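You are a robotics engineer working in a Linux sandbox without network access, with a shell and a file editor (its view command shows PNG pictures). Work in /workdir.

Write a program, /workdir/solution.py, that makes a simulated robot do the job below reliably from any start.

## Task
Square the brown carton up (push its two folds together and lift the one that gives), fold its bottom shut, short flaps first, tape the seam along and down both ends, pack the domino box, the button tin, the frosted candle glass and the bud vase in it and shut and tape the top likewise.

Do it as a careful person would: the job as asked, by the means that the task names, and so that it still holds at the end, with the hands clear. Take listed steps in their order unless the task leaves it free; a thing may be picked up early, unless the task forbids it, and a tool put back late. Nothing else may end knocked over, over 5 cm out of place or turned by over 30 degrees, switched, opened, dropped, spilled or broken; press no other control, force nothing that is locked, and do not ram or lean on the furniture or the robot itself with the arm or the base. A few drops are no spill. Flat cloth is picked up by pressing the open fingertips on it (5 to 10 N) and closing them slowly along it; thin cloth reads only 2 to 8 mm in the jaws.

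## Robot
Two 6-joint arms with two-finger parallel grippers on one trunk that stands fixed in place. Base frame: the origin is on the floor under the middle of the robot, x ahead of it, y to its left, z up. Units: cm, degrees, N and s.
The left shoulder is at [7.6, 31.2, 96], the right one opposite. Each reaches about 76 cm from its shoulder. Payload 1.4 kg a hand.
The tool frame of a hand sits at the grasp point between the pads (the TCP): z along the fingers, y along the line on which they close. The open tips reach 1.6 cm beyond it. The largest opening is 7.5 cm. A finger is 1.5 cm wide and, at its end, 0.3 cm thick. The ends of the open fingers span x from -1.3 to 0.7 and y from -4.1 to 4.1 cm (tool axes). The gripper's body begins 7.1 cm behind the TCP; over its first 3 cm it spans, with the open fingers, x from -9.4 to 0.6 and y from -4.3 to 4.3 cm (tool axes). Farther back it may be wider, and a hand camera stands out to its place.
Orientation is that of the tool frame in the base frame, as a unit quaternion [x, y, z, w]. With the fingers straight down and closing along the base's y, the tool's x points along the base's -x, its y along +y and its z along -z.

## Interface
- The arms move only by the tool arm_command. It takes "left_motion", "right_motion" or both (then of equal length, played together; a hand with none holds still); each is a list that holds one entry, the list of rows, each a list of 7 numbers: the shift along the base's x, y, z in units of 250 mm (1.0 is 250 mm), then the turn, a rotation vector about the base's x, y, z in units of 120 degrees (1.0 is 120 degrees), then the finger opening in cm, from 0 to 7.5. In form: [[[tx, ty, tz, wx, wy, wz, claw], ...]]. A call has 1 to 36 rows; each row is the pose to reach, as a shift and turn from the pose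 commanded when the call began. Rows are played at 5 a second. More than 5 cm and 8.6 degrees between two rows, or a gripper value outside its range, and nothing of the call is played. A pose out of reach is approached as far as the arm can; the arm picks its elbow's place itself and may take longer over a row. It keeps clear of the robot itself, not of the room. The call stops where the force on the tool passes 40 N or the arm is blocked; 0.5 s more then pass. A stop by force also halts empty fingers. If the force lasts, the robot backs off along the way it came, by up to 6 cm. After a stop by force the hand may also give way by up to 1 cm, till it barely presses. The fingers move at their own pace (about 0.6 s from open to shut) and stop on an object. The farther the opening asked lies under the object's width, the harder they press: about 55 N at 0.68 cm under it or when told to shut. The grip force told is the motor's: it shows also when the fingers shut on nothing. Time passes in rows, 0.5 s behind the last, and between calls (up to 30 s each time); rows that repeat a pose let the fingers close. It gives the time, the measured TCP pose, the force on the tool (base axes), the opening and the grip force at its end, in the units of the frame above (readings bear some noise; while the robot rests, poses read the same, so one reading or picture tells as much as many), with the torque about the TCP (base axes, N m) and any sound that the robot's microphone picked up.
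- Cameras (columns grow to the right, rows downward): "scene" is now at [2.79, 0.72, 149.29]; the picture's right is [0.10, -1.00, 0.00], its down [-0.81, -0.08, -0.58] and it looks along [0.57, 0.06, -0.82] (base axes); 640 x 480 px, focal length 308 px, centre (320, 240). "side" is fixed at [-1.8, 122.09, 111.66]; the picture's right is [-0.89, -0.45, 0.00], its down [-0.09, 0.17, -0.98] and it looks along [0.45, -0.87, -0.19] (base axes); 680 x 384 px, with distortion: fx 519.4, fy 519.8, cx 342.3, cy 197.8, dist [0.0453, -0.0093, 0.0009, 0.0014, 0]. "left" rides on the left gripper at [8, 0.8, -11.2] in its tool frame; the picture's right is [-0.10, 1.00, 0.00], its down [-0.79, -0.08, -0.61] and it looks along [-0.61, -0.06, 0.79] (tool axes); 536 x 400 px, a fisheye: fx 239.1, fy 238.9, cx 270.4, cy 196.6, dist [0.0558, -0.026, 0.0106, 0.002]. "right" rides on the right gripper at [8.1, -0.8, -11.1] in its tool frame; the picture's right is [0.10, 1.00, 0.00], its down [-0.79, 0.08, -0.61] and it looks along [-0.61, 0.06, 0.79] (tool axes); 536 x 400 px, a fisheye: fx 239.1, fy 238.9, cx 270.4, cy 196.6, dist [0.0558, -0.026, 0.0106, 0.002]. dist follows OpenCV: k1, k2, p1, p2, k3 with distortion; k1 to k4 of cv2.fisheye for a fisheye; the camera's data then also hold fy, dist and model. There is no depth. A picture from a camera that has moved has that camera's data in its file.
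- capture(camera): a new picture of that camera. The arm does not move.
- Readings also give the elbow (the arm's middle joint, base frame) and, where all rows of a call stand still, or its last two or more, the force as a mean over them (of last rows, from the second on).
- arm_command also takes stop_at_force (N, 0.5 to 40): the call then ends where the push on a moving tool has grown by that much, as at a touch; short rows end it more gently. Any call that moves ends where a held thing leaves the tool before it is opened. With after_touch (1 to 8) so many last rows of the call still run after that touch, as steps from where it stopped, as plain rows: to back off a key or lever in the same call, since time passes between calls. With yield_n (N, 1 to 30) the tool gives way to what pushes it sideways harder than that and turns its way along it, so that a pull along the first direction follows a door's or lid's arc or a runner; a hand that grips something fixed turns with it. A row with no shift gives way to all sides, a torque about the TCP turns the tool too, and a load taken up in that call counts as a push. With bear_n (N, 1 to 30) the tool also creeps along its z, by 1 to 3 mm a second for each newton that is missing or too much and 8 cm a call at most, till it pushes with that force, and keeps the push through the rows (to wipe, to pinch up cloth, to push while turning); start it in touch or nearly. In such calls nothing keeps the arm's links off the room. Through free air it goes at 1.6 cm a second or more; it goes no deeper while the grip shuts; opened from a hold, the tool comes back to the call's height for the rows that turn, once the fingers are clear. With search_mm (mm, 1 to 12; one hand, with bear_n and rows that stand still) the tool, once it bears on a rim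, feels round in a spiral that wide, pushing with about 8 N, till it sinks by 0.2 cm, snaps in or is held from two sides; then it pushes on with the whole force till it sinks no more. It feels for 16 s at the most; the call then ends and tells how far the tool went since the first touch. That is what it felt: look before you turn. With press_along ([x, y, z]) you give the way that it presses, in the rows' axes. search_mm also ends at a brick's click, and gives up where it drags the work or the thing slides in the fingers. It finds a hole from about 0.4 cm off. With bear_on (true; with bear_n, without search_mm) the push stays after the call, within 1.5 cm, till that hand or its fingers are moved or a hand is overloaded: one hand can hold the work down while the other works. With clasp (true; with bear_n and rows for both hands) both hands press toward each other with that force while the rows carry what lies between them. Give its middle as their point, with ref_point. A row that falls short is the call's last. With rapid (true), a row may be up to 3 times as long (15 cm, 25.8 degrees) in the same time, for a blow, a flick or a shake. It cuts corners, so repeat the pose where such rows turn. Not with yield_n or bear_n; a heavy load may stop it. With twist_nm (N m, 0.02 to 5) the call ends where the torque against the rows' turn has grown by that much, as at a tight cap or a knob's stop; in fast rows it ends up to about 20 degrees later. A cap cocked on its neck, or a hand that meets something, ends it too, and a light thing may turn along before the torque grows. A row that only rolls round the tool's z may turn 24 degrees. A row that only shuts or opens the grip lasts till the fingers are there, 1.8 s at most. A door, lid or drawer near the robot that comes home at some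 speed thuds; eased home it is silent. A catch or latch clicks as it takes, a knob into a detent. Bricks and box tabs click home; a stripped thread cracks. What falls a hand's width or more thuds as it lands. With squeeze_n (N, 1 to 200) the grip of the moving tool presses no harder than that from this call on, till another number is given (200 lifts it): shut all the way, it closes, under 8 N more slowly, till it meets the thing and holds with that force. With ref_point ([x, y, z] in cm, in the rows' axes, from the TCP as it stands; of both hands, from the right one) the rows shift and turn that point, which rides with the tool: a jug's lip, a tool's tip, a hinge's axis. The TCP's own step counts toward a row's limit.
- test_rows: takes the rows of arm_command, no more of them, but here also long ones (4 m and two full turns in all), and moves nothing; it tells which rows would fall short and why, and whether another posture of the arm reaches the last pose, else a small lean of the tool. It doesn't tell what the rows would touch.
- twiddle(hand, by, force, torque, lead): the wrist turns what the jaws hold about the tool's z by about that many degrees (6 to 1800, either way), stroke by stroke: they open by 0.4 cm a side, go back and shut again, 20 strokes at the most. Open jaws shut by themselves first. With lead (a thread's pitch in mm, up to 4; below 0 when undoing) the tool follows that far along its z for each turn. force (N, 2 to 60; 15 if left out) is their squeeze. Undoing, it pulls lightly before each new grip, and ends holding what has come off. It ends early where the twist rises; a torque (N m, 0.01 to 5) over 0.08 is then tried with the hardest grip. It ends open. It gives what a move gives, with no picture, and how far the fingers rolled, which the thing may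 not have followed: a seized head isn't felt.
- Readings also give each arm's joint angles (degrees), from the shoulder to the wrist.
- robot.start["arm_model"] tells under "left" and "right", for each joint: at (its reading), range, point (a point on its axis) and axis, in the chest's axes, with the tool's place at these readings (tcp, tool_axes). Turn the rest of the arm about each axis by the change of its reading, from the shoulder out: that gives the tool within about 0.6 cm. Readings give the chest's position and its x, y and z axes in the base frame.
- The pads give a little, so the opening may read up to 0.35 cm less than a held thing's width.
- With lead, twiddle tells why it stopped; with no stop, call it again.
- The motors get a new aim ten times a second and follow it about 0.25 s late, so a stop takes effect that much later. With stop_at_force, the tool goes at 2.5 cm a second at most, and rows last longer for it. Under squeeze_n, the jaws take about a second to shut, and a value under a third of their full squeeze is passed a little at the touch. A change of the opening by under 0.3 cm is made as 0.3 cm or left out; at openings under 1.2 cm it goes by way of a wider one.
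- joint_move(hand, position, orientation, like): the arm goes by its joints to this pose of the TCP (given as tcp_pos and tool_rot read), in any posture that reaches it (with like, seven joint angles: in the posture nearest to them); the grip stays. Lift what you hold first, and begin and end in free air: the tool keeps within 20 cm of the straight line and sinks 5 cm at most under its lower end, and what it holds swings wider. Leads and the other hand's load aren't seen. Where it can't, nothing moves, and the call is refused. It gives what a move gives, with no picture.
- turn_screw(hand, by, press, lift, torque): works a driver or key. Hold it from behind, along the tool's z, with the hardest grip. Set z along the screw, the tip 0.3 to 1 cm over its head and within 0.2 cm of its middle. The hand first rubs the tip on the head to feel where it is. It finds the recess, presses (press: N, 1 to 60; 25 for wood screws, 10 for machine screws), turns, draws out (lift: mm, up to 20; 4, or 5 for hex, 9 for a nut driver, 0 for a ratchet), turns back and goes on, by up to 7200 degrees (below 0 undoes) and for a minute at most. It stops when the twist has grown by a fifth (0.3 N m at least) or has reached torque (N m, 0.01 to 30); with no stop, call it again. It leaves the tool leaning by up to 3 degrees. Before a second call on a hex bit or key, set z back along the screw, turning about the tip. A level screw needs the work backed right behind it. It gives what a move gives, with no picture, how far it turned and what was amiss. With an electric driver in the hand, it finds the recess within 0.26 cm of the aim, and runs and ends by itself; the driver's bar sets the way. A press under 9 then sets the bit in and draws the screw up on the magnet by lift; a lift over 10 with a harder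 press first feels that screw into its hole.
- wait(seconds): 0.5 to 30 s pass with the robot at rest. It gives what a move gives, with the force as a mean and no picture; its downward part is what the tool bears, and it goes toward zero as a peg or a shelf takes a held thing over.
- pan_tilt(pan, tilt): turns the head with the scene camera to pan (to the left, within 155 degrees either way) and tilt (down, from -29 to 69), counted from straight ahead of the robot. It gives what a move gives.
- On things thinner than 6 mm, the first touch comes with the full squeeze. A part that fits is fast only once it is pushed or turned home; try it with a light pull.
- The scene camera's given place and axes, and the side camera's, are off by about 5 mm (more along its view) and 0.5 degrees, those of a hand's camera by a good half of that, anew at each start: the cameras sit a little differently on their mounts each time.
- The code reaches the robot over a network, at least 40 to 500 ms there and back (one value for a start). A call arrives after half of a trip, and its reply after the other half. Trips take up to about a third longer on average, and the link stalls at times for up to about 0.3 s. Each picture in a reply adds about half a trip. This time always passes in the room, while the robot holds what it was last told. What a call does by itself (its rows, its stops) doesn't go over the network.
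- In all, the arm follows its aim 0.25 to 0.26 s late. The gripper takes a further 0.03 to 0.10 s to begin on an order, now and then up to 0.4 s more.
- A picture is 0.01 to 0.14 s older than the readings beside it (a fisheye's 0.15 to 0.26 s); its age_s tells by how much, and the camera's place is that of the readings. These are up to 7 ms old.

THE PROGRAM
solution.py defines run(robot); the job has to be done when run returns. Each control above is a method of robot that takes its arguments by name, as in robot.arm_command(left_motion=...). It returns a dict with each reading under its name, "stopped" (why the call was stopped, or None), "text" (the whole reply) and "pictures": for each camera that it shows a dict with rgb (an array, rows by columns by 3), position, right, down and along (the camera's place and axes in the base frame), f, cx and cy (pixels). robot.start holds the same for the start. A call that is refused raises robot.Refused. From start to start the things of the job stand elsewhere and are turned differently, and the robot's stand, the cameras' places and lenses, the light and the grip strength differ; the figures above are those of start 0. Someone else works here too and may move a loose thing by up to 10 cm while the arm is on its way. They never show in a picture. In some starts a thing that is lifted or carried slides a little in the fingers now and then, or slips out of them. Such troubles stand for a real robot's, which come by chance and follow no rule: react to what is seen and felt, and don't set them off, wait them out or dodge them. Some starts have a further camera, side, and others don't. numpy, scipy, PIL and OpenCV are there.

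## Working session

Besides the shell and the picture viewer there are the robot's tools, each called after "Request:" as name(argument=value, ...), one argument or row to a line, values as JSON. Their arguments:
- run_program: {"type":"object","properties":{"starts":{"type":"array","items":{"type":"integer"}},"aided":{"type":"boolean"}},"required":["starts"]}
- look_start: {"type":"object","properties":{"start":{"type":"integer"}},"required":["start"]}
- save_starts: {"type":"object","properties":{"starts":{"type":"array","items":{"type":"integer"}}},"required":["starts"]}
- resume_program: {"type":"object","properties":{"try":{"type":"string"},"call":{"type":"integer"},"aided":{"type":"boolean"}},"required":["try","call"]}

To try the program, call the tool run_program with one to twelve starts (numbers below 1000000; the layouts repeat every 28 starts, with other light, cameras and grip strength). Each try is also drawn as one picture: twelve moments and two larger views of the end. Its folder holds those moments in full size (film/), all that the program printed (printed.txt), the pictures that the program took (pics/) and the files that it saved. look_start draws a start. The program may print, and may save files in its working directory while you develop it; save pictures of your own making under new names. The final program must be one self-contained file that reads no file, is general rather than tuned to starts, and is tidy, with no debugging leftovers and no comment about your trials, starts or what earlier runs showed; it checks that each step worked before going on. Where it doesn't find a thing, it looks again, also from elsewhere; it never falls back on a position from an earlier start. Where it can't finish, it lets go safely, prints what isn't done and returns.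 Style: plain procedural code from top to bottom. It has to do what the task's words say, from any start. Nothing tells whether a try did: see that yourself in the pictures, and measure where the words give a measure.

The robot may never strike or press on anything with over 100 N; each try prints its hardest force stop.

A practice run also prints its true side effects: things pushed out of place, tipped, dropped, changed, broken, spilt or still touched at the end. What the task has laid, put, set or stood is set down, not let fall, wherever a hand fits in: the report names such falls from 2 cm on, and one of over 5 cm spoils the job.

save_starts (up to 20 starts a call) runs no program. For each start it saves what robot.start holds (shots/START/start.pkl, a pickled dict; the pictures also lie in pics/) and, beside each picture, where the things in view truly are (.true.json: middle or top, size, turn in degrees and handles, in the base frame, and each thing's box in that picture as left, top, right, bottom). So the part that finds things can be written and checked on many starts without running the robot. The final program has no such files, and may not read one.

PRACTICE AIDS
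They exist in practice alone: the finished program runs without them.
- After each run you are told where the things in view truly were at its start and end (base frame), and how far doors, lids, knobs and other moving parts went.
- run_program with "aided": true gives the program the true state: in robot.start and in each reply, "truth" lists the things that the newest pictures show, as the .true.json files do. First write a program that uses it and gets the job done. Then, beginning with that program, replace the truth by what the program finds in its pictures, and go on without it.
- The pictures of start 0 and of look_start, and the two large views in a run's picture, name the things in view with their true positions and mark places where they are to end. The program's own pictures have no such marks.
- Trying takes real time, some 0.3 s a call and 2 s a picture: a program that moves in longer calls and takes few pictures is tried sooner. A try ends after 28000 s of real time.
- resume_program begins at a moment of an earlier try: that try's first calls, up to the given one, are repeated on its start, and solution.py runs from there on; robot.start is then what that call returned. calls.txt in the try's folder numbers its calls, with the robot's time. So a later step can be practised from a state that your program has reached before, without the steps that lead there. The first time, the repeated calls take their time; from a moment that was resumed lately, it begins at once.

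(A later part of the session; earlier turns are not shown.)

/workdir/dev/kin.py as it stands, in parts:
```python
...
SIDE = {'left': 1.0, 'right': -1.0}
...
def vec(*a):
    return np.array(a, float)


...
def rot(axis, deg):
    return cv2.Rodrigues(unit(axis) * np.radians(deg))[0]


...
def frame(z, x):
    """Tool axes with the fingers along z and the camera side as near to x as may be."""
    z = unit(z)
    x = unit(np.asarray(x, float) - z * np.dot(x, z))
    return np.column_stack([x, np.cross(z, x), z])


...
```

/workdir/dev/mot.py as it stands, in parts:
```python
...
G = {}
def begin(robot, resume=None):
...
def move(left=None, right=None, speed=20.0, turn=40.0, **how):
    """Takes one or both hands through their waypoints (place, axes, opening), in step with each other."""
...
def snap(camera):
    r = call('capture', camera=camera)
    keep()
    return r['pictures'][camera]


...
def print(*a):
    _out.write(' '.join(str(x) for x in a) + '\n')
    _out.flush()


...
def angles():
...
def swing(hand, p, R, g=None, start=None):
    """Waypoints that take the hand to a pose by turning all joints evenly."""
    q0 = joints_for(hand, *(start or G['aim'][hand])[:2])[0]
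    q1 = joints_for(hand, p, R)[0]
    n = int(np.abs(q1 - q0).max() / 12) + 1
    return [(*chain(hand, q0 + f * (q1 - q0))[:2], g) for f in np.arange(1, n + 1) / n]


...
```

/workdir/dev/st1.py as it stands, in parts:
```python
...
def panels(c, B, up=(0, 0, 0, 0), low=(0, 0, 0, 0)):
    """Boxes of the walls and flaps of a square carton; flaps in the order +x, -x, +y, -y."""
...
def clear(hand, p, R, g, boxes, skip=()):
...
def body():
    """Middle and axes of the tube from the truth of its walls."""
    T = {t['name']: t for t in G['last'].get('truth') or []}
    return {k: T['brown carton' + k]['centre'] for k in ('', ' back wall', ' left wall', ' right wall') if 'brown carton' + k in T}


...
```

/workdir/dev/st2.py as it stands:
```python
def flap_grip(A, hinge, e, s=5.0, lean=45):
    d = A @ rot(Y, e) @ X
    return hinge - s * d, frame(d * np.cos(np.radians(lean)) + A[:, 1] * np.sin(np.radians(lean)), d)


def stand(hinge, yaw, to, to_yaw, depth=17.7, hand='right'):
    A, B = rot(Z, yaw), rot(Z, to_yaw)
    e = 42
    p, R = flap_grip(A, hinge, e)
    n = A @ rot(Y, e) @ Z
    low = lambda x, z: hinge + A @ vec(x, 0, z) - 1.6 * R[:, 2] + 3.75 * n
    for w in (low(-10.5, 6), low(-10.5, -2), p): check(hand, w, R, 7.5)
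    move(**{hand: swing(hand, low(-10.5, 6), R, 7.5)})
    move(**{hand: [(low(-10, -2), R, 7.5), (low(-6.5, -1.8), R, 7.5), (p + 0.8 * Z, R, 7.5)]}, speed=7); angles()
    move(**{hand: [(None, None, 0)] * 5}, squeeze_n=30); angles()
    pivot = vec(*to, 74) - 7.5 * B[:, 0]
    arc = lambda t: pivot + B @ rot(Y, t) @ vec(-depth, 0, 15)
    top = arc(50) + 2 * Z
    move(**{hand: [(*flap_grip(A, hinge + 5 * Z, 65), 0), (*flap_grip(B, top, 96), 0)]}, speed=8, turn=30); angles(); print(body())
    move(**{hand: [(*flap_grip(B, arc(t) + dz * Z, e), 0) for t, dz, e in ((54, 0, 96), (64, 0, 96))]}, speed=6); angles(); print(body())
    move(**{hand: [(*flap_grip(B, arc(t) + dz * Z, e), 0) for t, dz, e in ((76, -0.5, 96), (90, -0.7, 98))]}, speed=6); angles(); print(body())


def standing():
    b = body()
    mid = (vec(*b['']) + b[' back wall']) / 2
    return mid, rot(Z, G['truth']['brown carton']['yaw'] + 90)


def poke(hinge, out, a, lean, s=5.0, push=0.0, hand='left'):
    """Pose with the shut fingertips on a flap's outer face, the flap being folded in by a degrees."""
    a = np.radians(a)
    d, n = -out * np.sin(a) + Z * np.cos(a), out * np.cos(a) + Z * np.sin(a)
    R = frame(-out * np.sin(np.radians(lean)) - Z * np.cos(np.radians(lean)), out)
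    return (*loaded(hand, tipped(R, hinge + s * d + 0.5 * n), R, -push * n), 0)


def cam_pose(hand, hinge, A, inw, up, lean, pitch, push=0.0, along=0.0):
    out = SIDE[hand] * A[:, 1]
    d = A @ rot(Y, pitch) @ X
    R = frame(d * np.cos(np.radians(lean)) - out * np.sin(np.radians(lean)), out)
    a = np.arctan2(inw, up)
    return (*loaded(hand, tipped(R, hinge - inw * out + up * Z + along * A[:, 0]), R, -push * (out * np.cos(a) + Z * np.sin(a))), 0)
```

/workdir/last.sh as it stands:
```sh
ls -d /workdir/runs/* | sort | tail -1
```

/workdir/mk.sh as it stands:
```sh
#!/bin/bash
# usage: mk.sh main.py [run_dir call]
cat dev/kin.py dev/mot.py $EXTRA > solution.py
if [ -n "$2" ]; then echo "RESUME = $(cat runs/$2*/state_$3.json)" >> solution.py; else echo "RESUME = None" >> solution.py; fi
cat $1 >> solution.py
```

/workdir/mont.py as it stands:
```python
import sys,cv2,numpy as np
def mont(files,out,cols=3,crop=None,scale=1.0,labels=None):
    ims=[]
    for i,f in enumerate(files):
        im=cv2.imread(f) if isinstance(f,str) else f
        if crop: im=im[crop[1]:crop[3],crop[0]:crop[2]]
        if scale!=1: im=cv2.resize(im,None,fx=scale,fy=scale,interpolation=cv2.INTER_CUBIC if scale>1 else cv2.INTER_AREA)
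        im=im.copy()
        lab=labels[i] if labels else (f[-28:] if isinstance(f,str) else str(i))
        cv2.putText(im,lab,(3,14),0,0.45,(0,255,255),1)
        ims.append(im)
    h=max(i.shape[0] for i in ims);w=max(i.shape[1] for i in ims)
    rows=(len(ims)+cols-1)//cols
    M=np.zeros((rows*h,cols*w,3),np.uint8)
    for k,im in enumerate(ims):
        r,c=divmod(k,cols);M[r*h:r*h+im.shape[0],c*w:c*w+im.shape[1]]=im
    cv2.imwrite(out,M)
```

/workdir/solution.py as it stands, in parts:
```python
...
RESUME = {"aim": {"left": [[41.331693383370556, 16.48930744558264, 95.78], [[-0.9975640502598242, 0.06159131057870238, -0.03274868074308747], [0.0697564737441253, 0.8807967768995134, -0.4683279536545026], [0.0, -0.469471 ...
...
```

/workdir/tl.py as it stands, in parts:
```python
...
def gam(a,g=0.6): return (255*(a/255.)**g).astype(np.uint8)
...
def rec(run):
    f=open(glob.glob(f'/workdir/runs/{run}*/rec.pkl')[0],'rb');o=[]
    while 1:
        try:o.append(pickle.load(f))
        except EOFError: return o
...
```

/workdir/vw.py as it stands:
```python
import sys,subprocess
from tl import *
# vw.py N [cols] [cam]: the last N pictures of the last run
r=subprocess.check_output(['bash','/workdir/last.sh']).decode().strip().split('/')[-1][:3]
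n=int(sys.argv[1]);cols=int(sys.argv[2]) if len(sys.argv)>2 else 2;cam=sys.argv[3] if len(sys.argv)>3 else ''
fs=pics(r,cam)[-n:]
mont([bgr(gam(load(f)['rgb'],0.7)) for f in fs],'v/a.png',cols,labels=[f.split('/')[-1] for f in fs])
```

```bash
cd /workdir && ./lg 44 200 | grep -v "^{"; ./py vw.py 2 2
```

```text
(array([40.33526959, 17.59460671, 80.36095962, 62.74771629, 106.20793804, -51.43815236]), np.float64(25.252283705090022))
(array([25.97541489, 4.6906663 , 96.26020957, 56.13520825, 100.2790138 , -67.11320806]), np.float64(31.864791754651463))
#24 t=49.4 | L p[41.3 10 100.8] e[-0.3 -0.2 -0.9] r[-1 2 1] F[3 -3 0] g0.00/39 | R p[41.9 -20 101.1] e[-0.2 0.1 -0.5] r[0 2 1] F[4 2 1] g0.00/32 
#25 t=51.0 | L p[42.5 9.8 98.2] e[-0.2 0.1 1] r[-0 -1 1] F[-1 -0 2] g0.00/40 | R p[43 -19.8 98] e[-0.1 -0.1 0.8] r[-0 -1 0] F[0 1 2] g0.00/33 
 wall 73.9 bot FBLR 0 -2 0 -0 top - 2 0 -0 C [35.0, -3.0, 86.6] -89.0 90 I [42.7, -2.8, 91.1] -89.0
#26 t=52.2 | L p[43.2 9.5 97.9] e[0.6 -0.3 3.2] r[-1 -5 1] F[-1 -0 11] g0.00/40 | R p[43.8 -19.7 96.8] e[0.6 -0.1 2.1] r[0 -3 -0] F[-1 0 6] g0.00/32 
 wall 74.0 bot FBLR 0 -2 2 4 top - 7 0 -0 C [35.8, -3.0, 86.6] -89.0 90 I [43.5, -2.8, 91.1] -89.0
#27 t=53.4 | L p[43.2 8 97.8] e[0.4 0.7 3.1] r[-0 -4 0] F[-6 6 7] g0.00/39 | R p[44.4 -18 96.6] e[1.3 -0.8 1.9] r[0 -4 -1] F[-3 -4 3] g0.00/33 
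 wall 74.0 bot FBLR -1 -2 12 16 top - 10 0 -0 C [36.1, -3.0, 86.6] -89.0 90 I [43.8, -2.8, 91.1] -89.0
#28 t=55.3 | L p[43.7 5.9 94.5] e[1.3 3.4 2] r[6 -4 5] F[0 6 6] g0.00/39 | R p[42.7 -16.2 93.6] e[0.2 -3.8 0.9] r[-8 -2 -5] F[-5 -8 4] g0.00/32 
 wall 78.9 bot FBLR -4 -4 33 27 top - 1 0 -0 C [34.8, -3.6, 86.6] -87.0 90 I [42.4, -3.2, 91.1] -87.0
#29 t=57.1 | L p[45.5 7.2 92.2] e[3.3 1.8 4.4] r[2 -10 3] F[-3 8 11] g0.00/39 | R p[44.1 -16.5 92.4] e[1.4 -1.6 4.2] r[-2 -6 -3] F[-6 -7 16] g0.00/33 
 wall 78.7 bot FBLR -4 -4 32 26 top - 11 0 -0 C [36.1, -3.5, 86.5] -87.0 90 I [43.8, -3.1, 91.0] -87.0
#30 t=58.7 | L p[46.2 7.5 92] e[4.1 -1.6 5.5] r[-7 -12 1] F[-1 2 14] g0.00/39 | R p[44.8 -16.8 92.1] e[2.1 1.6 5.3] r[7 -8 -1] F[-4 -2 19] g0.00/33 
 wall 78.8 bot FBLR -4 -4 32 26 top - 16 0 -1 C [36.8, -3.5, 86.4] -87.0 90 I [44.5, -3.1, 90.9] -87.0
#32 t=62.5 | L p[42.9 5.5 98] e[0 0.6 -0.6] r[2 1 1] F[4 -1 2] g0.00/40 | R p[43.3 -15.5 98] e[0.1 -0.7 -0.6] r[-2 1 -1] F[3 -1 0] g0.00/32 
 wall 72.7 bot FBLR -3 -4 18 14 top - 4 0 -1 C [34.4, -4.9, 86.6] -73.0 90 I [41.8, -2.6, 91.1] -73.0
```

```bash
cd /workdir && cat > dev/main.py <<'E'
def run(robot):
    begin(robot, RESUME)
    snap('scene')
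    mid, A = standing()
    hinge = {h: mid + A @ vec(0, s * 11.2, 4.7) for h, s in SIDE.items()}
    def go(steps, **how):
        move(**{h: [cam_pose(h, hinge[h], A, *st, along=0.5) for st in steps] for h in SIDE}, **how)
    start = {h: cam_pose(h, hinge[h], A, -2.5, 9, 0, 65) for h in SIDE}
    move(**{h: swing(h, *start[h]) for h in SIDE})
    for seg in (((-2.5, 4.2, 0, 68),), ((0.9, 3.8, 0, 70, 1),), ((3.4, 2.8, 0, 72, 3),), ((4.8, 1.6, 12, 75, 4), (5.2, 0, 22, 80, 4)), ((4.8, -1.8, 26, 84, 5), (4, -3.3, 26, 88, 6)), ((3, -4.2, 24, 90, 7), (2, -4.8, 20, 90, 8))):
        go(seg, speed=5); angles()
    snap('scene')
    go(((4, -2, 26, 88), (4.8, 1, 26, 80), (4, 8, 26, 72)), speed=6); angles()
    snap('scene')
E
EXTRA="dev/st1.py dev/st2.py" ./mk.sh dev/main.py 039 22
```

```text
(no output)
```

Request:
resume_program(
  try="039_start30",
  call=22,
  aided=true,
)

```text
start 30: the program ran to its end; ended at 64 s after 11 calls; force stops 0; side effects: sold carton left bottom is still touched; sold carton right bottom is still touched; picture: runs/044_start30/film.png
truly, at the start (base frame, cm): brown carton middle [45.9, 0.6, 74.2], turned -94.0 degrees; domino box middle [76.9, 38.0, 75.7], turned -177.0 degrees; brown carton inside top [41.4, 0.9, 81.8], turned -94.0 degrees; button tin middle [66.2, 24.9, 75.7], turned 152.0 degrees; frosted candle glass middle [71.4, -9.8, 77.2], turned 155.0 degrees; bud vase middle [73.3, -26.9, 77.6], turned -66.0 degrees; brown carton back bottom flap middle [35.9, -13.7, 75.1], turned to 0.0 degrees (shut 90.0, open 0.0); brown carton front bottom flap middle [37.0, 1.2, 74.2], turned to 0.0 degrees (shut 90.0, open 0.0); brown carton left bottom flap middle [37.6, 4.7, 74.8], turned to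 0.0 degrees (shut 90.0, open 0.0); short shaker middle [42.5, 40.0, 76.7], turned -101.0 degrees; brown carton back wall middle [44.7, -14.4, 75.1], turned to 178.0 degrees (shut 90.0, open 0.0); brown carton left wall middle [46.1, 4.1, 74.8], turned to 2.0 degrees (shut 90.0, open 0.0); tall shaker middle [46.5, 26.0, 78.7], turned -81.0 degrees; brown carton back top flap middle [53.6, -15.0, 75.1], turned to 0.0 degrees (shut 90.0, open 0.0); brown carton front top flap middle [54.7, -0.1, 74.2], turned to 0.0 degrees (shut 90.0, open 0.0); brown carton left top flap middle [54.6, 3.4, 74.8], turned to 0.0 degrees (shut 90.0, open 0.0)
truly, at the end (base frame, cm): brown carton middle [35.7, -4.5, 87.6], turned -65.0 degrees; domino box middle [76.9, 38.0, 75.7], turned -177.0 degrees; brown carton inside top [42.9, -1.3, 91.8], turned -65.0 degrees; button tin middle [66.2, 24.9, 75.7], turned 152.0 degrees; frosted candle glass middle [71.4, -9.8, 77.2], turned 155.0 degrees; bud vase middle [73.3, -26.9, 77.6], turned -66.0 degrees; brown carton left bottom flap middle [39.0, 3.8, 95.8], turned to 19.0 degrees (shut 90.0, open 0.0); brown carton right bottom flap middle [48.3, -14.3, 95.3], turned to 16.2 degrees (shut 90.0, open 0.0); brown carton front bottom flap middle [35.6, -4.8, 96.5], turned to -7.9 degrees (shut 90.0, open 0.0); brown carton left wall middle [38.8, 5.1, 87.6], turned to 59.9 degrees (shut 90.0, open 0.0); brown carton right wall middle [47.9, -15.3, 87.0], turned to 59.9 degrees (shut 90.0, open 0.0); brown carton back bottom flap middle [51.7, -5.6, 95.7], turned to -6.3 degrees (shut 90.0, open 0.0); brown carton back wall middle [51.0, -5.7, 86.9], turned to 120.1 degrees (shut 90.0, open 0.0); brown carton left top flap middle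 [38.4, 5.2, 79.1], turned to 0.0 degrees (shut 90.0, open 0.0); brown carton right top flap middle [47.5, -15.3, 78.5], turned to -1.3 degrees (shut 90.0, open 0.0); brown carton front top flap middle [35.2, -4.4, 78.7], turned to -0.9 degrees (shut 90.0, open 0.0)
truly, parts that move: brown carton back bottom flap turns from 90 (shut) to 0 (open) degrees: 0 at the start, -6.5 to 0 on the way, -6.3 at the end; brown carton front bottom flap turns from 90 (shut) to 0 (open) degrees: 0 at the start, -9 to 0 on the way, -7.9 at the end; brown carton left bottom flap turns from 90 (shut) to 0 (open) degrees: 0 at the start, 0 to 33 on the way, 19 at the end; brown carton back wall turns from 90 (shut) to 0 (open) degrees: 178 at the start, 106.1 to 178 on the way, 120.1 at the end; brown carton left wall turns from 90 (shut) to 0 (open) degrees: 2 at the start, 2 to 73.9 on the way, 59.9 at the end; brown carton back top flap turns from 90 (shut) to 0 (open) degrees: 0 at the start, 0 to 16 on the way, 16 at the end; brown carton front top flap turns from 90 (shut) to 0 (open) degrees: 0 at the start, -1 to 0 on the way, -0.9 at the end; brown carton left top flap turns from 90 (shut) to 0 (open) degrees: 0 at the start, 0 to 0 on the way, 0 at the end
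```

```bash
cd /workdir && ./lg 44 200 | grep -v "^{"; ./py vw.py 2 2
```

```text
#24 t=49.4 | L p[41.3 8.6 100.5] e[-0.3 -0.1 -1.1] r[-0 3 1] F[2 -3 -0] g0.00/39 | R p[41.8 -18.5 101.1] e[-0.2 0.1 -0.6] r[0 2 1] F[4 2 1] g0.00/32 
#25 t=51.0 | L p[42.4 8.8 99] e[0.3 0 2.1] r[-0 -3 1] F[0 -2 9] g0.00/40 | R p[42.6 -18.7 98] e[-0 -0 1.1] r[-0 -1 0] F[0 1 3] g0.00/33 
 wall 73.8 bot FBLR 0 -2 0 2 top - 7 0 -0 C [35.8, -2.9, 86.7] -89.0 90 I [43.5, -2.8, 91.1] -89.0
#26 t=52.3 | L p[42.7 8 99.1] e[0 0 0] r[0 0 0] F[3 -3 4] g0.00/40 | R p[43.1 -17.9 97.6] e[0 0 0] r[0 0 0] F[3 2 3] g0.00/32 stopped in row 4 (left hand): the arm was blocked (hand on something outsi
 wall 72.9 bot FBLR 0 -2 7 9 top - 9 0 -0 C [36.2, -2.7, 86.7] -89.0 90 I [44.0, -2.6, 91.1] -89.0
#27 t=53.4 | L p[42.5 8 99.1] e[0 0 0] r[0 0 0] F[0 0 1] g0.00/39 | R p[43 -17.7 97.6] e[0 0 0] r[0 0 0] F[-1 -0 2] g0.00/32 stopped in row 3 (left hand): the arm was blocked (hand on something outsid
 wall 72.1 bot FBLR 0 -2 7 9 top - 8 0 -0 C [36.2, -2.4, 86.7] -89.0 90 I [43.9, -2.4, 91.1] -89.0
#28 t=55.0 | L p[42.4 7.8 99.1] e[0 0 0] r[0 0 0] F[0 0 1] g0.00/39 | R p[43.2 -17 97.4] e[0 0 0] r[0 0 0] F[-0 -0 2] g0.00/32 stopped in row 6 (left hand): the arm was blocked (hand on something outs
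 wall 71.4 bot FBLR -1 -2 8 13 top - 8 0 -0 C [36.2, -2.4, 86.6] -89.0 90 I [43.9, -2.2, 91.1] -89.0
#29 t=58.6 | L p[45.1 7.4 92.1] e[3.7 1.4 5] r[1 -11 4] F[-3 8 15] g0.00/39 | R p[44.5 -16 92.3] e[2.5 -0.6 4.7] r[1 -9 -2] F[-5 -5 17] g0.00/32 
 wall 72.3 bot FBLR -9 -5 33 24 top - 12 0 -2 C [37.7, -3.0, 86.5] -83.0 90 I [45.3, -2.1, 91.0] -83.0
#30 t=60.0 | L p[45.6 7.7 92] e[4.2 -1.9 5.6] r[-7 -12 0] F[-2 4 16] g0.00/39 | R p[45 -16.2 92.1] e[3 2.6 5.3] r[9 -10 0] F[-4 -0 18] g0.00/32 
 wall 72.3 bot FBLR -9 -5 33 24 top - 16 0 -2 C [38.2, -2.9, 86.4] -83.0 90 I [45.8, -2.0, 90.9] -83.0
#32 t=63.8 | L p[41.7 4.7 98.2] e[-0.7 1.8 -2.3] r[5 4 2] F[0 2 -1] g0.00/39 | R p[42.7 -14.5 99.1] e[0 -1.7 -1.5] r[-4 2 -2] F[-0 -2 -2] g0.00/32 
 wall 61.5 bot FBLR -8 -6 20 16 top -1 - 0 -1 C [36.9, -4.5, 87.5] -66.0 86 I [43.7, -1.5, 92.4] -66.0
```

```bash
cd /workdir && ./py - <<'E'
from tl import *
for e in rec('044'):
    if e['n'] in (26,27,28): print(e['r']['stopped'], e['r']['left_joint angles'], e['r']['left_elbow'])
E
ls runs/044_start30/film
```

```text
stopped in row 4 (left hand): the arm was blocked (hand on something outside); the commanded pose is now the measured one [41.8, 23.5, 0.0, 78.0, 60.2, 107.0, -49.5] [15.29, 21.6, 120.2]
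stopped in row 3 (left hand): the arm was blocked (hand on something outside); the commanded pose is now the measured one [42.0, 23.6, 0.0, 77.8, 61.0, 107.2, -49.5] [15.29, 21.6, 120.2]
stopped in row 6 (left hand): the arm was blocked (hand on something outside); the commanded pose is now the measured one [42.0, 23.8, 0.0, 77.3, 61.4, 106.2, -49.4] [15.4, 21.51, 120.2]
00_43s.png
01_46s.png
02_46s.png
03_51s.png
04_51s.png
05_59s.png
06_59s.png
07_60s.png
08_60s.png
09_64s.png
10_64s.png
11_64s.png
```

```bash
cd /workdir && ./py - <<'E'
from tl import *
ims=[cv2.imread(f'runs/044_start30/film/{n}.png') for n in ('03_51s','05_59s')]
print(ims[0].shape)
mont([cv2.resize(gam(i[120:360,180:480],0.7),None,fx=2,fy=2,interpolation=cv2.INTER_CUBIC) for i in ims],'v/a.png',2)
E
cat runs/044_start30/calls.txt | tail -12 | cut -c1-200
```

```text
(400, 640, 3)
22 45.7 s arm_command
23 45.8 s capture
24 49.4 s arm_command
25 51.0 s arm_command
26 52.3 s arm_command
27 53.4 s arm_command
28 55.0 s arm_command
29 58.6 s arm_command
30 60.0 s arm_command
31 60.0 s capture
32 63.8 s arm_command
33 63.9 s capture
```

View /workdir/v/a.png

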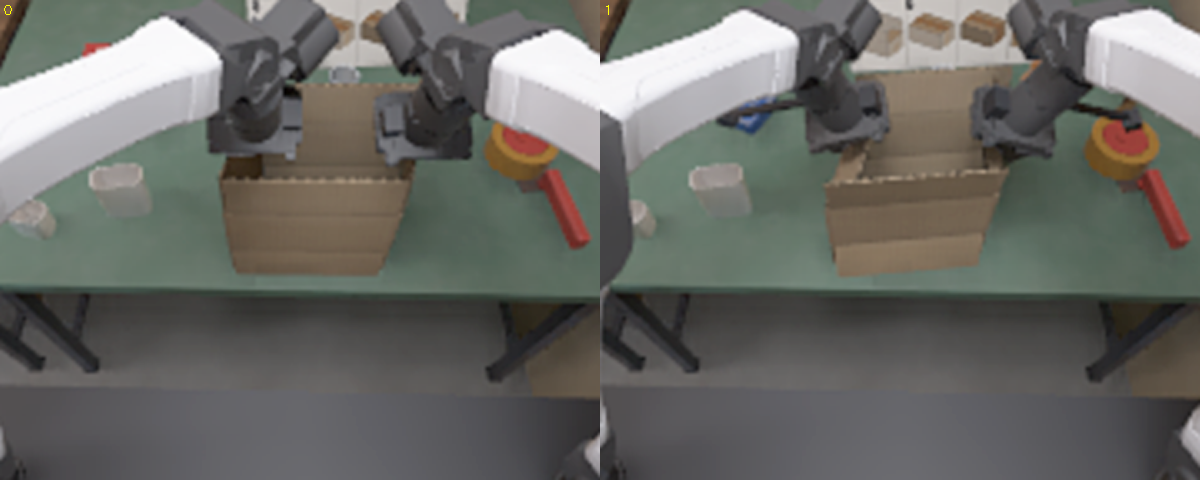

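```bash
cd /workdir
./py - <<'E'
import re
s=open('dev/st2.py').read()
a=s.index("    pivot = vec(*to, 74)"); b=s.index("def standing")
s=s[:a]+'''    end = vec(*to, 74 + depth) + 7.5 * B[:, 0]
    move(**{hand: [(*flap_grip(A, hinge + 5 * Z, 65), 0), (*flap_grip(B, end + B @ vec(-8, 0, 6.5), 90), 0), (*flap_grip(B, end + B @ vec(-1, 0, 3.5), 95), 0)]}, speed=8, turn=30); angles()
    move(**{hand: [(*flap_grip(B, end + B @ vec(-1, 0, 1.0), 95), 0), (*flap_grip(B, end + B @ vec(0, 0, -1), 95), 0)]}, speed=4); angles()


'''+s[b:]
s=s.replace("def poke(hinge, out, a, lean, s=5.0, push=0.0, hand='left'):","def poke(hinge, out, a, lean, s=5.0, push=0.0, hand='left', g=6.0):").replace("R, -push * n), 0)","R, -push * n), g)")
open('dev/st2.py','w').write(s)
E
cat > dev/main.py <<'E'
def run(robot):
    begin(robot, RESUME)
    snap('scene')
    b = body()
    yaw = G['truth']['brown carton']['yaw'] + 90
    hinge = vec(*b[' back wall']) - 5.1 * rot(Z, yaw)[:, 0]
    stand(hinge, yaw, (43.5, -10), 0)
    snap('scene'); angles()
    b = body()
    A = rot(Z, G['truth']['brown carton']['yaw'] + 90)
    hinge = vec(*b[' back wall']) + A @ vec(-6.3, 11.2, 4.7)
    def go(steps, **how):
        move(left=[poke(hinge + x * A[:, 0], A[:, 1], a, lean, push=F) for a, lean, F, x in steps], **how)
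    start = poke(hinge + 5.5 * A[:, 1], A[:, 1], 0, 45)
    move(left=swing('left', start[0] + 5 * Z, start[1], 6) + [start])
    for seg in (((0, 45, 1, 0),), ((20, 45, 2, 0),), ((45, 45, 3, 0),), ((60, 42, 3, -1), (90, 38, 4, -1)), ((110, 33, 5, -1), (130, 28, 6, -1)), ((140, 24, 7, -1), (155, 20, 8, -1))):
        go(seg, speed=5); angles()
    snap('scene')
    go(((130, 28, 0, -1), (100, 33, 0, -1), (50, 40, 0, -1)), speed=6); angles()
    snap('scene')
E
EXTRA="dev/st1.py dev/st2.py" ./mk.sh dev/main.py 036 13
```

```text
(no output)
```

Request:
resume_program(
  try="036_start30",
  call=13,
  aided=true,
)

```text
start 30: the program ran to its end; ended at 58 s after 17 calls; force stops 0; side effects: sold carton back bottom is still touched; sold carton left bottom is still touched; picture: runs/045_start30/film.png
truly, at the start (base frame, cm): brown carton middle [45.9, 0.6, 74.2], turned -94.0 degrees; domino box middle [76.9, 38.0, 75.7], turned -177.0 degrees; brown carton inside top [41.4, 0.9, 81.8], turned -94.0 degrees; button tin middle [66.2, 24.9, 75.7], turned 152.0 degrees; frosted candle glass middle [71.4, -9.8, 77.2], turned 155.0 degrees; bud vase middle [73.3, -26.9, 77.6], turned -66.0 degrees; brown carton back bottom flap middle [35.9, -13.7, 75.1], turned to 0.0 degrees (shut 90.0, open 0.0); brown carton front bottom flap middle [37.0, 1.2, 74.2], turned to 0.0 degrees (shut 90.0, open 0.0); brown carton left bottom flap middle [37.6, 4.7, 74.8], turned to 0.0 degrees (shut 90.0, open 0.0); short shaker middle [42.5, 40.0, 76.7], turned -101.0 degrees; brown carton back wall middle [44.7, -14.4, 75.1], turned to 178.0 degrees (shut 90.0, open 0.0); brown carton left wall middle [46.1, 4.1, 74.8], turned to 2.0 degrees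 (shut 90.0, open 0.0); tall shaker middle [46.5, 26.0, 78.7], turned -81.0 degrees; brown carton back top flap middle [53.6, -15.0, 75.1], turned to 0.0 degrees (shut 90.0, open 0.0); brown carton front top flap middle [54.7, -0.1, 74.2], turned to 0.0 degrees (shut 90.0, open 0.0); brown carton left top flap middle [54.6, 3.4, 74.8], turned to 0.0 degrees (shut 90.0, open 0.0)
truly, at the end (base frame, cm): brown carton middle [37.9, -16.0, 86.7], turned -92.0 degrees; domino box middle [76.9, 38.0, 75.7], turned -177.0 degrees; brown carton inside top [45.6, -16.2, 91.1], turned -92.0 degrees; button tin middle [66.2, 24.9, 75.7], turned 152.0 degrees; frosted candle glass middle [71.4, -9.8, 77.2], turned 155.0 degrees; bud vase middle [73.3, -26.9, 77.6], turned -66.0 degrees; brown carton back bottom flap middle [52.1, -9.6, 95.5], turned to -3.4 degrees (shut 90.0, open 0.0); brown carton left bottom flap middle [45.3, -2.0, 95.1], turned to 6.4 degrees (shut 90.0, open 0.0); brown carton left wall middle [45.1, -1.6, 86.7], turned to 116.7 degrees (shut 90.0, open 0.0); brown carton back wall middle [51.8, -9.6, 86.6], turned to 63.3 degrees (shut 90.0, open 0.0); brown carton front bottom flap middle [37.9, -16.0, 95.6], turned to 0.0 degrees (shut 90.0, open 0.0); brown carton right bottom flap middle [44.6, -24.0, 95.1], turned to -0.0 degrees (shut 90.0, open 0.0); brown carton left top flap middle [45.1, -1.6, 78.2], turned to -1.4 degrees (shut 90.0, open 0.0); brown carton right wall middle [44.6, -24.0, 86.7], turned to 116.7 degrees (shut 90.0, open 0.0); brown carton back top flap middle [51.6, -9.6, 77.8], turned to 3.7 degrees (shut 90.0, open 0.0); brown carton front top flap middle [37.8, -16.0, 77.8], turned to -0.3 degrees (shut 90.0, open 0.0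)
truly, parts that move: brown carton back bottom flap turns from 90 (shut) to 0 (open) degrees: 0 at the start, -30.1 to 0 on the way, -3.4 at the end; brown carton front bottom flap turns from 90 (shut) to 0 (open) degrees: 0 at the start, 0 to 0 on the way, 0 at the end; brown carton left bottom flap turns from 90 (shut) to 0 (open) degrees: 0 at the start, 0 to 10.2 on the way, 6.4 at the end; brown carton back wall turns from 90 (shut) to 0 (open) degrees: 178 at the start, 47.2 to 178 on the way, 63.3 at the end; brown carton left wall turns from 90 (shut) to 0 (open) degrees: 2 at the start, 2 to 132.8 on the way, 116.7 at the end; brown carton back top flap turns from 90 (shut) to 0 (open) degrees: 0 at the start, -0.4 to 4.6 on the way, 3.7 at the end; brown carton front top flap turns from 90 (shut) to 0 (open) degrees: 0 at the start, -1.2 to 1.3 on the way, -0.3 at the end; brown carton left top flap turns from 90 (shut) to 0 (open) degrees: 0 at the start, -1.4 to 0 on the way, -1.4 at the end
```

```bash
cd /workdir && ./lg 22 200 | grep -v "^{"; ./py vw.py 2 2
```

```text
 wall 77.3 bot FBLR 0 -30 0 -0 top - 0 0 0 C [46.6, -8.1, 74.9] -95.0 6 I
OUT OF REACH right -3 [14 52 28 91 45 -70]
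#18 t=40.2 | R p[52.4 -9.4 100.9] e[0.4 0.2 0.5] r[-0 -2 -1] F[-5 -1 -3] g0.27/30 
 wall 72.1 bot FBLR 0 -7 0 -0 top - 0 0 - C [37.9, -4.1, 86.7] -90.0 84 I [45.1, -4.0, 91.9] -90.0
#19 t=42.2 | R p[51 -9.6 98.4] e[-0.4 0.4 2.7] r[1 -2 -0] F[-3 -0 5] g0.27/30 
 wall 71.2 bot FBLR 0 -4 0 -0 top - -0 0 - C [35.9, -4.1, 86.6] -89.0 90 I [43.6, -3.9, 91.1] -89.0
 wall 71.2 bot FBLR 0 -4 0 -0 top - -0 0 - C [35.9, -4.1, 86.6] -89.0 90 I [43.6, -3.9, 91.1] -89.0
#21 t=45.7 | L p[43.6 9.9 96.8] e[-0.4 0.4 -0.5] r[2 2 1] F[4 -1 1] g6.02/0 
#22 t=47.5 | L p[43.4 4.1 97.6] e[-0.7 0.6 0.1] r[0 1 -0] F[-6 3 -2] g6.02/0 
 wall 89.0 bot FBLR 0 -4 2 -0 top - 0 0 0 C [35.3, -8.6, 86.6] -89.0 90 I [42.9, -8.5, 91.1] -89.0
#23 t=48.6 | L p[43.5 3.2 97.2] e[-0.4 1.6 -0] r[2 1 1] F[-5 5 -0] g6.02/0 
 wall 90.9 bot FBLR 0 -4 9 -0 top - 0 0 0 C [35.3, -9.2, 86.7] -89.0 90 I [43.0, -9.0, 91.1] -89.0
#24 t=49.8 | L p[42.8 1.5 95.6] e[-0.9 1.7 -0] r[2 2 1] F[-5 6 -0] g6.02/0 
 wall 112.8 bot FBLR 0 -4 8 -0 top 1 1 0 - C [36.7, -14.8, 86.7] -90.0 90 I [44.4, -14.8, 91.1] -90.0
#25 t=51.6 | L p[42.4 -0.1 93.4] e[-0 0.7 2.3] r[-1 -1 0] F[-7 6 4] g5.98/0 
 wall 123.0 bot FBLR 0 -4 10 -0 top 1 3 0 - C [38.4, -17.2, 86.6] -91.0 90 I [46.0, -17.3, 91.1] -91.0
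#26 t=53.3 | L p[43.4 0.8 92] e[1.4 -1.3 4.7] r[-6 -5 0] F[-8 5 9] g5.98/0 
 wall 132.8 bot FBLR 0 -4 8 -0 top -1 4 -1 - C [40.2, -19.5, 86.6] -91.0 90 I [47.9, -19.6, 91.1] -91.0
#27 t=54.7 | L p[43.9 2 92.2] e[2 -3.3 5.7] r[-10 -8 -2] F[-9 3 12] g5.98/0 
 wall 132.8 bot FBLR 0 -4 8 -0 top -1 5 -1 - C [40.3, -19.5, 86.6] -91.0 90 I [47.9, -19.6, 91.1] -91.0
#29 t=58.2 | L p[42.8 0.5 94.8] e[-0.3 0.6 -1.3] r[3 2 1] F[4 -1 1] g6.02/0 
 wall 116.7 bot FBLR 0 -3 6 -0 top -0 4 -1 - C [37.9, -16.0, 86.7] -92.0 90 I [45.6, -16.2, 91.1] -92.0
```

```bash
cd /workdir
cat >> dev/st2.py <<'E'


def pinch_pose(hinge, out, a, pitch=60, s=5.0, along=0.0):
    """Pose of a hand that pinches a flap folded in by a degrees; the hand leans along the hinge toward the robot."""
    a = np.radians(a)
    d = -out * np.sin(a) + Z * np.cos(a)
    t = np.cross(Z, out)
    t = t * np.sign(t[0])
    z = t * np.cos(np.radians(pitch)) - d * np.sin(np.radians(pitch))
    return hinge + s * d + along * t, frame(z, -t - 0.01 * d)


def wrist():
    r = G['last']
    print('      M', r['left_moment'], r['right_moment'])
E
cat > dev/main.py <<'E'
def run(robot):
    begin(robot, RESUME)
    snap('scene')
    p, R = G['aim']['left'][:2]
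    move(left=(p + 4 * Y, R, 6), speed=6)
    p, R = G['aim']['right'][:2]
    move(right=[(p + 2.5 * Z, R, 0)] + [(p + 2.5 * Z, R, 4)] * 3 + [(p + 2.5 * Z - 9 * R[:, 2], R, 4)], speed=8)
    snap('scene'); angles()
    mid, A = standing()
    out = -A[:, 1]
    hinge = mid + 11.2 * out + 4.7 * Z
    p, R = pinch_pose(hinge, out, 0)
    move(right=swing('right', p - 8 * R[:, 2], R, 5) + [(p, R, 5)], speed=12)
    move(right=[(None, None, 0)] * 3, squeeze_n=50); angles()
    for a in (15, 30, 45, 60, 75):
        p, R = pinch_pose(hinge - 0.5 * Z, out, a)
        move(right=(p, R, 0), turn=25); angles(); wrist()
    snap('scene')
    p, R = pinch_pose(hinge, out, 36)
    move(right=[(p, R, 0)] + [(p, R, 3)] * 3 + [(p - 8 * R[:, 2], R, 3)], turn=25, speed=8); angles()
    snap('scene')
E
EXTRA="dev/st1.py dev/st2.py" ./mk.sh dev/main.py 045 22
```

```text
(no output)
```

Request:
resume_program(
  try="045_start30",
  call=22,
  aided=true,
)

```text
start 30: the program ran to its end; ended at 67 s after 14 calls; force stops 0; side effects: sold carton front bottom is still touched; picture: runs/046_start30/film.png
truly, at the start (base frame, cm): brown carton middle [45.9, 0.6, 74.2], turned -94.0 degrees; domino box middle [76.9, 38.0, 75.7], turned -177.0 degrees; brown carton inside top [41.4, 0.9, 81.8], turned -94.0 degrees; button tin middle [66.2, 24.9, 75.7], turned 152.0 degrees; frosted candle glass middle [71.4, -9.8, 77.2], turned 155.0 degrees; bud vase middle [73.3, -26.9, 77.6], turned -66.0 degrees; brown carton back bottom flap middle [35.9, -13.7, 75.1], turned to 0.0 degrees (shut 90.0, open 0.0); brown carton front bottom flap middle [37.0, 1.2, 74.2], turned to 0.0 degrees (shut 90.0, open 0.0); brown carton left bottom flap middle [37.6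, 4.7, 74.8], turned to 0.0 degrees (shut 90.0, open 0.0); short shaker middle [42.5, 40.0, 76.7], turned -101.0 degrees; brown carton back wall middle [44.7, -14.4, 75.1], turned to 178.0 degrees (shut 90.0, open 0.0); brown carton left wall middle [46.1, 4.1, 74.8], turned to 2.0 degrees (shut 90.0, open 0.0); tall shaker middle [46.5, 26.0, 78.7], turned -81.0 degrees; brown carton back top flap middle [53.6, -15.0, 75.1], turned to 0.0 degrees (shut 90.0, open 0.0); brown carton front top flap middle [54.7, -0.1, 74.2], turned to 0.0 degrees (shut 90.0, open 0.0); brown carton left top flap middle [54.6, 3.4, 74.8], turned to 0.0 degrees (shut 90.0, open 0.0)
truly, at the end (base frame, cm): brown carton middle [37.0, -4.2, 86.5], turned -119.0 degrees; domino box middle [76.9, 38.0, 75.7], turned -177.0 degrees; brown carton inside top [43.2, -7.6, 92.0], turned -119.0 degrees; button tin middle [66.2, 24.9, 75.7], turned 152.0 degrees; frosted candle glass middle [71.4, -9.8, 77.2], turned 155.0 degrees; bud vase middle [73.3, -26.9, 77.6], turned -66.0 degrees; brown carton back bottom flap middle [47.8, -14.4, 97.3], turned to -11.9 degrees (shut 90.0, open 0.0); brown carton left bottom flap middle [47.0, 0.8, 95.9], turned to 1.4 degrees (shut 90.0, open 0.0); brown carton back wall middle [48.2, -14.6, 88.5], turned to 104.4 degrees (shut 90.0, open 0.0); brown carton right bottom flap middle [36.2, -18.6, 95.9], turned to -0.1 degrees (shut 90.0, open 0.0); brown carton left wall middle [48.1, 0.4, 87.5], turned to 75.6 degrees (shut 90.0, open 0.0); brown carton right wall middle [37.2, -19.2, 87.5], turned to 75.6 degrees (shut 90.0, open 0.0); brown carton front bottom flap middle [35.9, -3.6, 95.3], turned to -1.9 degrees (shut 90.0, open 0.0); brown carton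 back top flap middle [49.1, -15.1, 79.7], turned to 1.2 degrees (shut 90.0, open 0.0); brown carton right top flap middle [38.1, -19.7, 79.1], turned to 0.1 degrees (shut 90.0, open 0.0); brown carton left top flap middle [49.0, -0.2, 79.1], turned to 0.0 degrees (shut 90.0, open 0.0)
truly, parts that move: brown carton back bottom flap turns from 90 (shut) to 0 (open) degrees: 0 at the start, -30.1 to 0 on the way, -11.9 at the end; brown carton front bottom flap turns from 90 (shut) to 0 (open) degrees: 0 at the start, -1.9 to 0.2 on the way, -1.9 at the end; brown carton left bottom flap turns from 90 (shut) to 0 (open) degrees: 0 at the start, 0 to 1.9 on the way, 1.4 at the end; brown carton back wall turns from 90 (shut) to 0 (open) degrees: 178 at the start, 91 to 178 on the way, 104.4 at the end; brown carton left wall turns from 90 (shut) to 0 (open) degrees: 2 at the start, 2 to 89 on the way, 75.6 at the end; brown carton back top flap turns from 90 (shut) to 0 (open) degrees: 0 at the start, -0.4 to 2.4 on the way, 1.2 at the end; brown carton front top flap turns from 90 (shut) to 0 (open) degrees: 0 at the start, 0 to 1 on the way, 1 at the end; brown carton left top flap turns from 90 (shut) to 0 (open) degrees: 0 at the start, 0 to 0 on the way, 0 at the end
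```

```bash
cd /workdir && ./lg 32 200 | grep -v "^{"; ./py vw.py 2 2
```

```text
#24 t=48.9 | L p[44.7 7.4 97.1] e[0.7 -0.1 -0.5] r[1 -0 1] F[5 -2 0] g6.02/0 
OUT OF REACH right 0 [14 54 30 88 45 -71]
#25 t=52.1 | R p[56.9 -15.6 99.2] e[1.2 0.3 0.9] r[1 -3 -1] F[-7 0 -2] g3.98/0 
 wall 80.8 bot FBLR 0 -10 1 -0 top - 1 0 0 C [40.2, -6.6, 86.6] -97.0 90 I [47.8, -7.5, 91.1] -97.0
#27 t=57.2 | R p[46 -19.6 97.2] e[-0.3 0.2 1] r[1 0 -0] F[0 0 3] g5.00/0 
#28 t=58.8 | R p[46.2 -19.5 97.2] e[0 0.3 0.9] r[1 -1 -0] F[1 2 2] g0.00/39 
 wall 80.3 bot FBLR 0 -11 1 -0 top - 1 0 0 C [36.7, -6.4, 86.6] -112.0 90 I [43.8, -9.3, 91.1] -112.0
#29 t=59.9 | R p[46.4 -18.1 95.7] e[-0 0.4 0.1] r[2 -0 1] F[-5 -3 -2] g0.00/40 
 wall 80.3 bot FBLR 0 -11 1 -0 top - 1 0 0 C [36.7, -6.4, 86.6] -112.0 90 I [43.8, -9.3, 91.1] -112.0
 M [0.07, -0.03, 0.06] [0.03, 0.0, 0.07]
#30 t=61.1 | R p[46.5 -17 95] e[0 0.4 -0.1] r[2 0 1] F[-5 -4 -2] g0.00/39 
 wall 80.3 bot FBLR 0 -11 1 -0 top - 1 0 0 C [36.7, -6.4, 86.6] -112.0 90 I [43.8, -9.3, 91.1] -112.0
 M [0.02, -0.04, 0.04] [0.04, 0.0, 0.02]
#31 t=62.3 | R p[46.4 -16.7 95] e[-0.2 -0.4 0.7] r[0 2 1] F[-4 -5 1] g0.00/39 
 wall 80.0 bot FBLR -1 -11 1 -0 top - 1 0 0 C [36.7, -6.0, 86.6] -113.0 90 I [43.7, -9.0, 91.1] -113.0
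 M [0.04, -0.05, 0.06] [0.14, 0.26, 0.18]
OUT OF REACH right -2 [37 56 48 90 149 36]
#32 t=63.4 | R p[48.2 -15.5 96] e[0 0 0] r[0 0 0] F[-5 -8 10] g0.00/39 ['right hand out of reach, approached as far as the arm can: row 3 (row 3: the arm would meet the other arm; short by 1.4 cm and 
 wall 75.4 bot FBLR 0 -14 1 -0 top - 2 0 0 C [38.0, -4.7, 86.6] -113.0 90 I [45.1, -7.7, 91.1] -113.0
 M [-0.07, -0.17, 0.12] [1.2, 1.04, 0.25]
OUT OF REACH right -9 [37 62 38 97 154 35]
#33 t=64.2 | R p[48.2 -15.4 96] e[0 0 0] r[0 0 0] F[-4 -7 11] g0.00/39 ['right hand out of reach, approached as far as the arm can: row 1 (row 1: the arm would meet the other arm; short by 3.4 cm and 
 wall 75.4 bot FBLR 0 -14 1 -0 top - 2 0 0 C [38.0, -4.7, 86.6] -113.0 90 I [45.1, -7.7, 91.1] -113.0
 M [-0.1, -0.11, 0.08] [1.2, 1.13, 0.21]
OUT OF REACH right 1 [38 40 53 87 136 35]
#35 t=67.3 | R p[44.8 -13.6 95.7] e[0 0 0] r[0 0 0] F[-5 -6 -2] g2.99/0 ['right hand out of reach, approached as far as the arm can: row 11 (row 11: the arm would meet the other arm; short by 1.7 cm a
 wall 75.6 bot FBLR -2 -12 1 -0 top - 1 0 0 C [37.0, -4.2, 86.5] -119.0 83 I [43.2, -7.6, 92.0] -119.0
```

```bash
cd /workdir && for r in 023 024 025 026 027 028; do echo == $r; grep -B1 "bot FBLR" runs/${r}_*/log.txt | grep -v "^--" | sed -e 's/ \+/ /g' -e 's/\[ /[/g' -e 's/\. / /g' -e 's/\.\]/]/g' -e 's/ \]/]/g' | grep -B1 -E "FBLR [-0-9]+ [-0-9]+ ([0-9]{2}|[-0-9]+ [0-9]{2})" | cut -c1-170 | tail -14; done; ./py - <<'E'
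from tl import *
for e in rec('046'):
    if e['n'] in (32,): print(e['r']['text'][-700:])
E
```

```text
== 023
#60 t=163.9 | L p[30.9 -4.7 83.3] e[0.2 -3.6 1.2] r[-0 1 0] F[-4 4 2] g0.00/37 
 wall 85.1 bot FBLR -2 -2 46 -0 top - 0 1 0 C [41.2, -9.5, 74.6] -119.0 2 I
#61 t=167.7 | L p[25.7 1.2 83.8] e[1.1 -4.6 1.6] r[-2 1 2] F[0 -4 -1] g0.00/38 
 wall 82.9 bot FBLR -2 -1 36 -0 top - 0 - 0 C [41.6, -7.7, 75.0] -121.0 4 I
#62 t=170.7 | L p[30.3 -5.1 83.6] e[0.4 -3.8 1.4] r[-0 -0 1] F[-4 3 2] g0.00/38 
 wall 79.6 bot FBLR -5 -1 36 -0 top - 0 1 0 C [42.9, -7.9, 74.8] -127.0 3 I
#64 t=173.1 | R p[34 -23.6 91.7] e[-0.5 0.2 -0.7] r[-0 2 -0] F[-1 1 -2] g0.00/33 
 wall 79.1 bot FBLR -5 -1 36 -0 top 2 0 - 0 C [42.5, -8.1, 74.7] -126.0 3 I
#65 t=175.9 | R p[34.2 -29.4 94.4] e[-0.3 0.4 0] r[0 -0 -0] F[-4 2 -1] g0.00/33 
 wall 79.1 bot FBLR -5 -1 36 -0 top 2 0 - 0 C [42.6, -8.1, 74.7] -126.0 3 I
#66 t=178.5 | L p[28.1 -4.4 83.9] e[2 -4.2 1.7] r[-2 0 2] F[5 -0 -0] g0.00/38 
 wall 79.0 bot FBLR -5 -1 36 -0 top 2 0 - 0 C [41.0, -6.4, 74.7] -123.0 3 I
#67 t=181.2 | L p[25.3 -0.1 83.7] e[1.1 -4.6 1.5] r[-2 2 1] F[1 -3 -0] g0.00/37 
 wall 79.0 bot FBLR -5 -1 36 -0 top 2 0 - 0 C [40.6, -5.8, 74.4] -123.0 2 I
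== 024
== 025
== 026
== 027
== 028
7, 0.0, 81.7, 53.6, 48.7, -61.6]
left_elbow: [18.22, 25.59, 120.01]
right_tcp_pos: [48.17, -15.46, 95.99]
right_tool_rot: [-0.09, 0.856, -0.457, 0.222]
right_force: [-5.3, -8.3, 9.9]
right_moment: [1.2, 1.04, 0.25]
right_gripper_width: 0.0
right_gripper_force: 39.1
right_joint angles: [36.6, 55.2, 0.0, 45.1, 88.2, 150.8, 29.5]
right_elbow: [24.99, -15.89, 111.1]
right hand out of reach, approached as far as the arm can: row 3 (row 3: the arm would meet the other arm; short by 1.4 cm and 3.0 degrees)
right joints allow a turn about the tool's z of: [80.0, 0.0]
chest position: [-0.02, 0.0, 96.02]
chest axes: [[1.0, 0.0, 0.0002], [0.0, 1.0, 0.0], [-0.0002, 0.0, 1.0]]
head pan, tilt: [0.9, 53.7]
```

```bash
cd /workdir && cat > t.py <<'E'
from tl import *
exec(open('dev/st1.py').read());exec(open('dev/st2.py').read())
for yc in (-4,-10,-16):
  c=vec(43,yc,86.6)
  print('yc',yc)
  for hand,s in (('right',-1),('right',1),('left',1),('left',-1)):
    out=s*Y; hinge=c+11.2*out+4.7*Z
    boxes=panels(c,np.eye(3),up=(0,0,None if s>0 else 0,None if s<0 else 0))
    best=[]
    for pitch in (35,45,55,65,75):
      for flip in (0,1):
        for al in (0,-2,-4):
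          row=[]
          for a in (0,25,50,70):
            p,R=pinch_pose(hinge,out,a,pitch,along=al,s=5.5)
            if flip: R=R@rot(Z,180)
            row.append(clear(hand,p,R,0.3,boxes))
          best.append((min(r[0] for r in row[:3]),pitch,flip,al,row))
    best.sort(key=lambda e:-e[0])
    for b in best[:2]: print('  ',hand,s,b[1:4],' '.join('%s%.1f'%(r[1],r[0]) for r in b[4]))
E
./py t.py
```

```text
yc -4
   right -1 (55, 0, -4) up14.4 up12.3 up21.3 room-3.8
   right -1 (55, 0, -2) wall34.6 up13.2 up10.9 room-3.7
   right 1 (65, 0, -4) room2.4 wall23.3 up11.1 up3-2.4
   right 1 (55, 0, -4) up14.4 up12.3 up10.8 up3-3.0
   left 1 (45, 0, -2) up14.2 up12.7 up10.6 room-6.9
   left 1 (45, 0, -4) up13.2 up11.0 up30.4 room-7.8
   left -1 (45, 0, -4) room0.6 up11.0 up10.5 up1-2.9
   left -1 (35, 0, -2) up12.8 up11.6 up1-0.3 up1-2.6
yc -10
   right -1 (55, 0, -4) up14.4 up12.3 up11.6 up2-3.0
   right -1 (65, 0, -4) wall34.6 wall33.3 up21.5 room-3.1
   right 1 (75, 0, -4) room2.1 wall23.3 up11.6 up3-2.3
   right 1 (65, 0, -4) wall24.6 wall23.3 up11.1 up3-2.4
   left 1 (35, 0, -2) up12.8 up11.6 up10.3 room-6.1
   left 1 (35, 0, -4) up11.9 up1-0.3 up1-0.5 room-6.3
   left -1 (35, 1, -2) room-0.9 up1-0.7 up1-0.8 wall3-1.1
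   left -1 (35, 1, -4) room-0.4 up1-0.7 up1-1.3 up1-1.3
yc -16
   right -1 (65, 0, -4) wall34.6 wall33.3 wall31.8 up2-2.4
   right -1 (55, 0, -4) up14.4 up12.3 up11.6 up2-3.0
   right 1 (75, 0, -4) room3.8 wall23.3 up11.6 up3-2.3
   right 1 (65, 0, -4) wall24.6 wall23.3 up11.1 up3-2.4
   left 1 (35, 1, -4) room-2.4 room-2.8 room-1.8 room-8.2
   left 1 (35, 1, -2) room-3.1 room-3.7 room-2.9 room-7.3
   left -1 (35, 1, -4) room-10.0 up1-0.7 up1-1.3 up1-1.3
   left -1 (35, 1, -2) room-10.5 up1-0.7 up1-0.8 wall3-1.1
```

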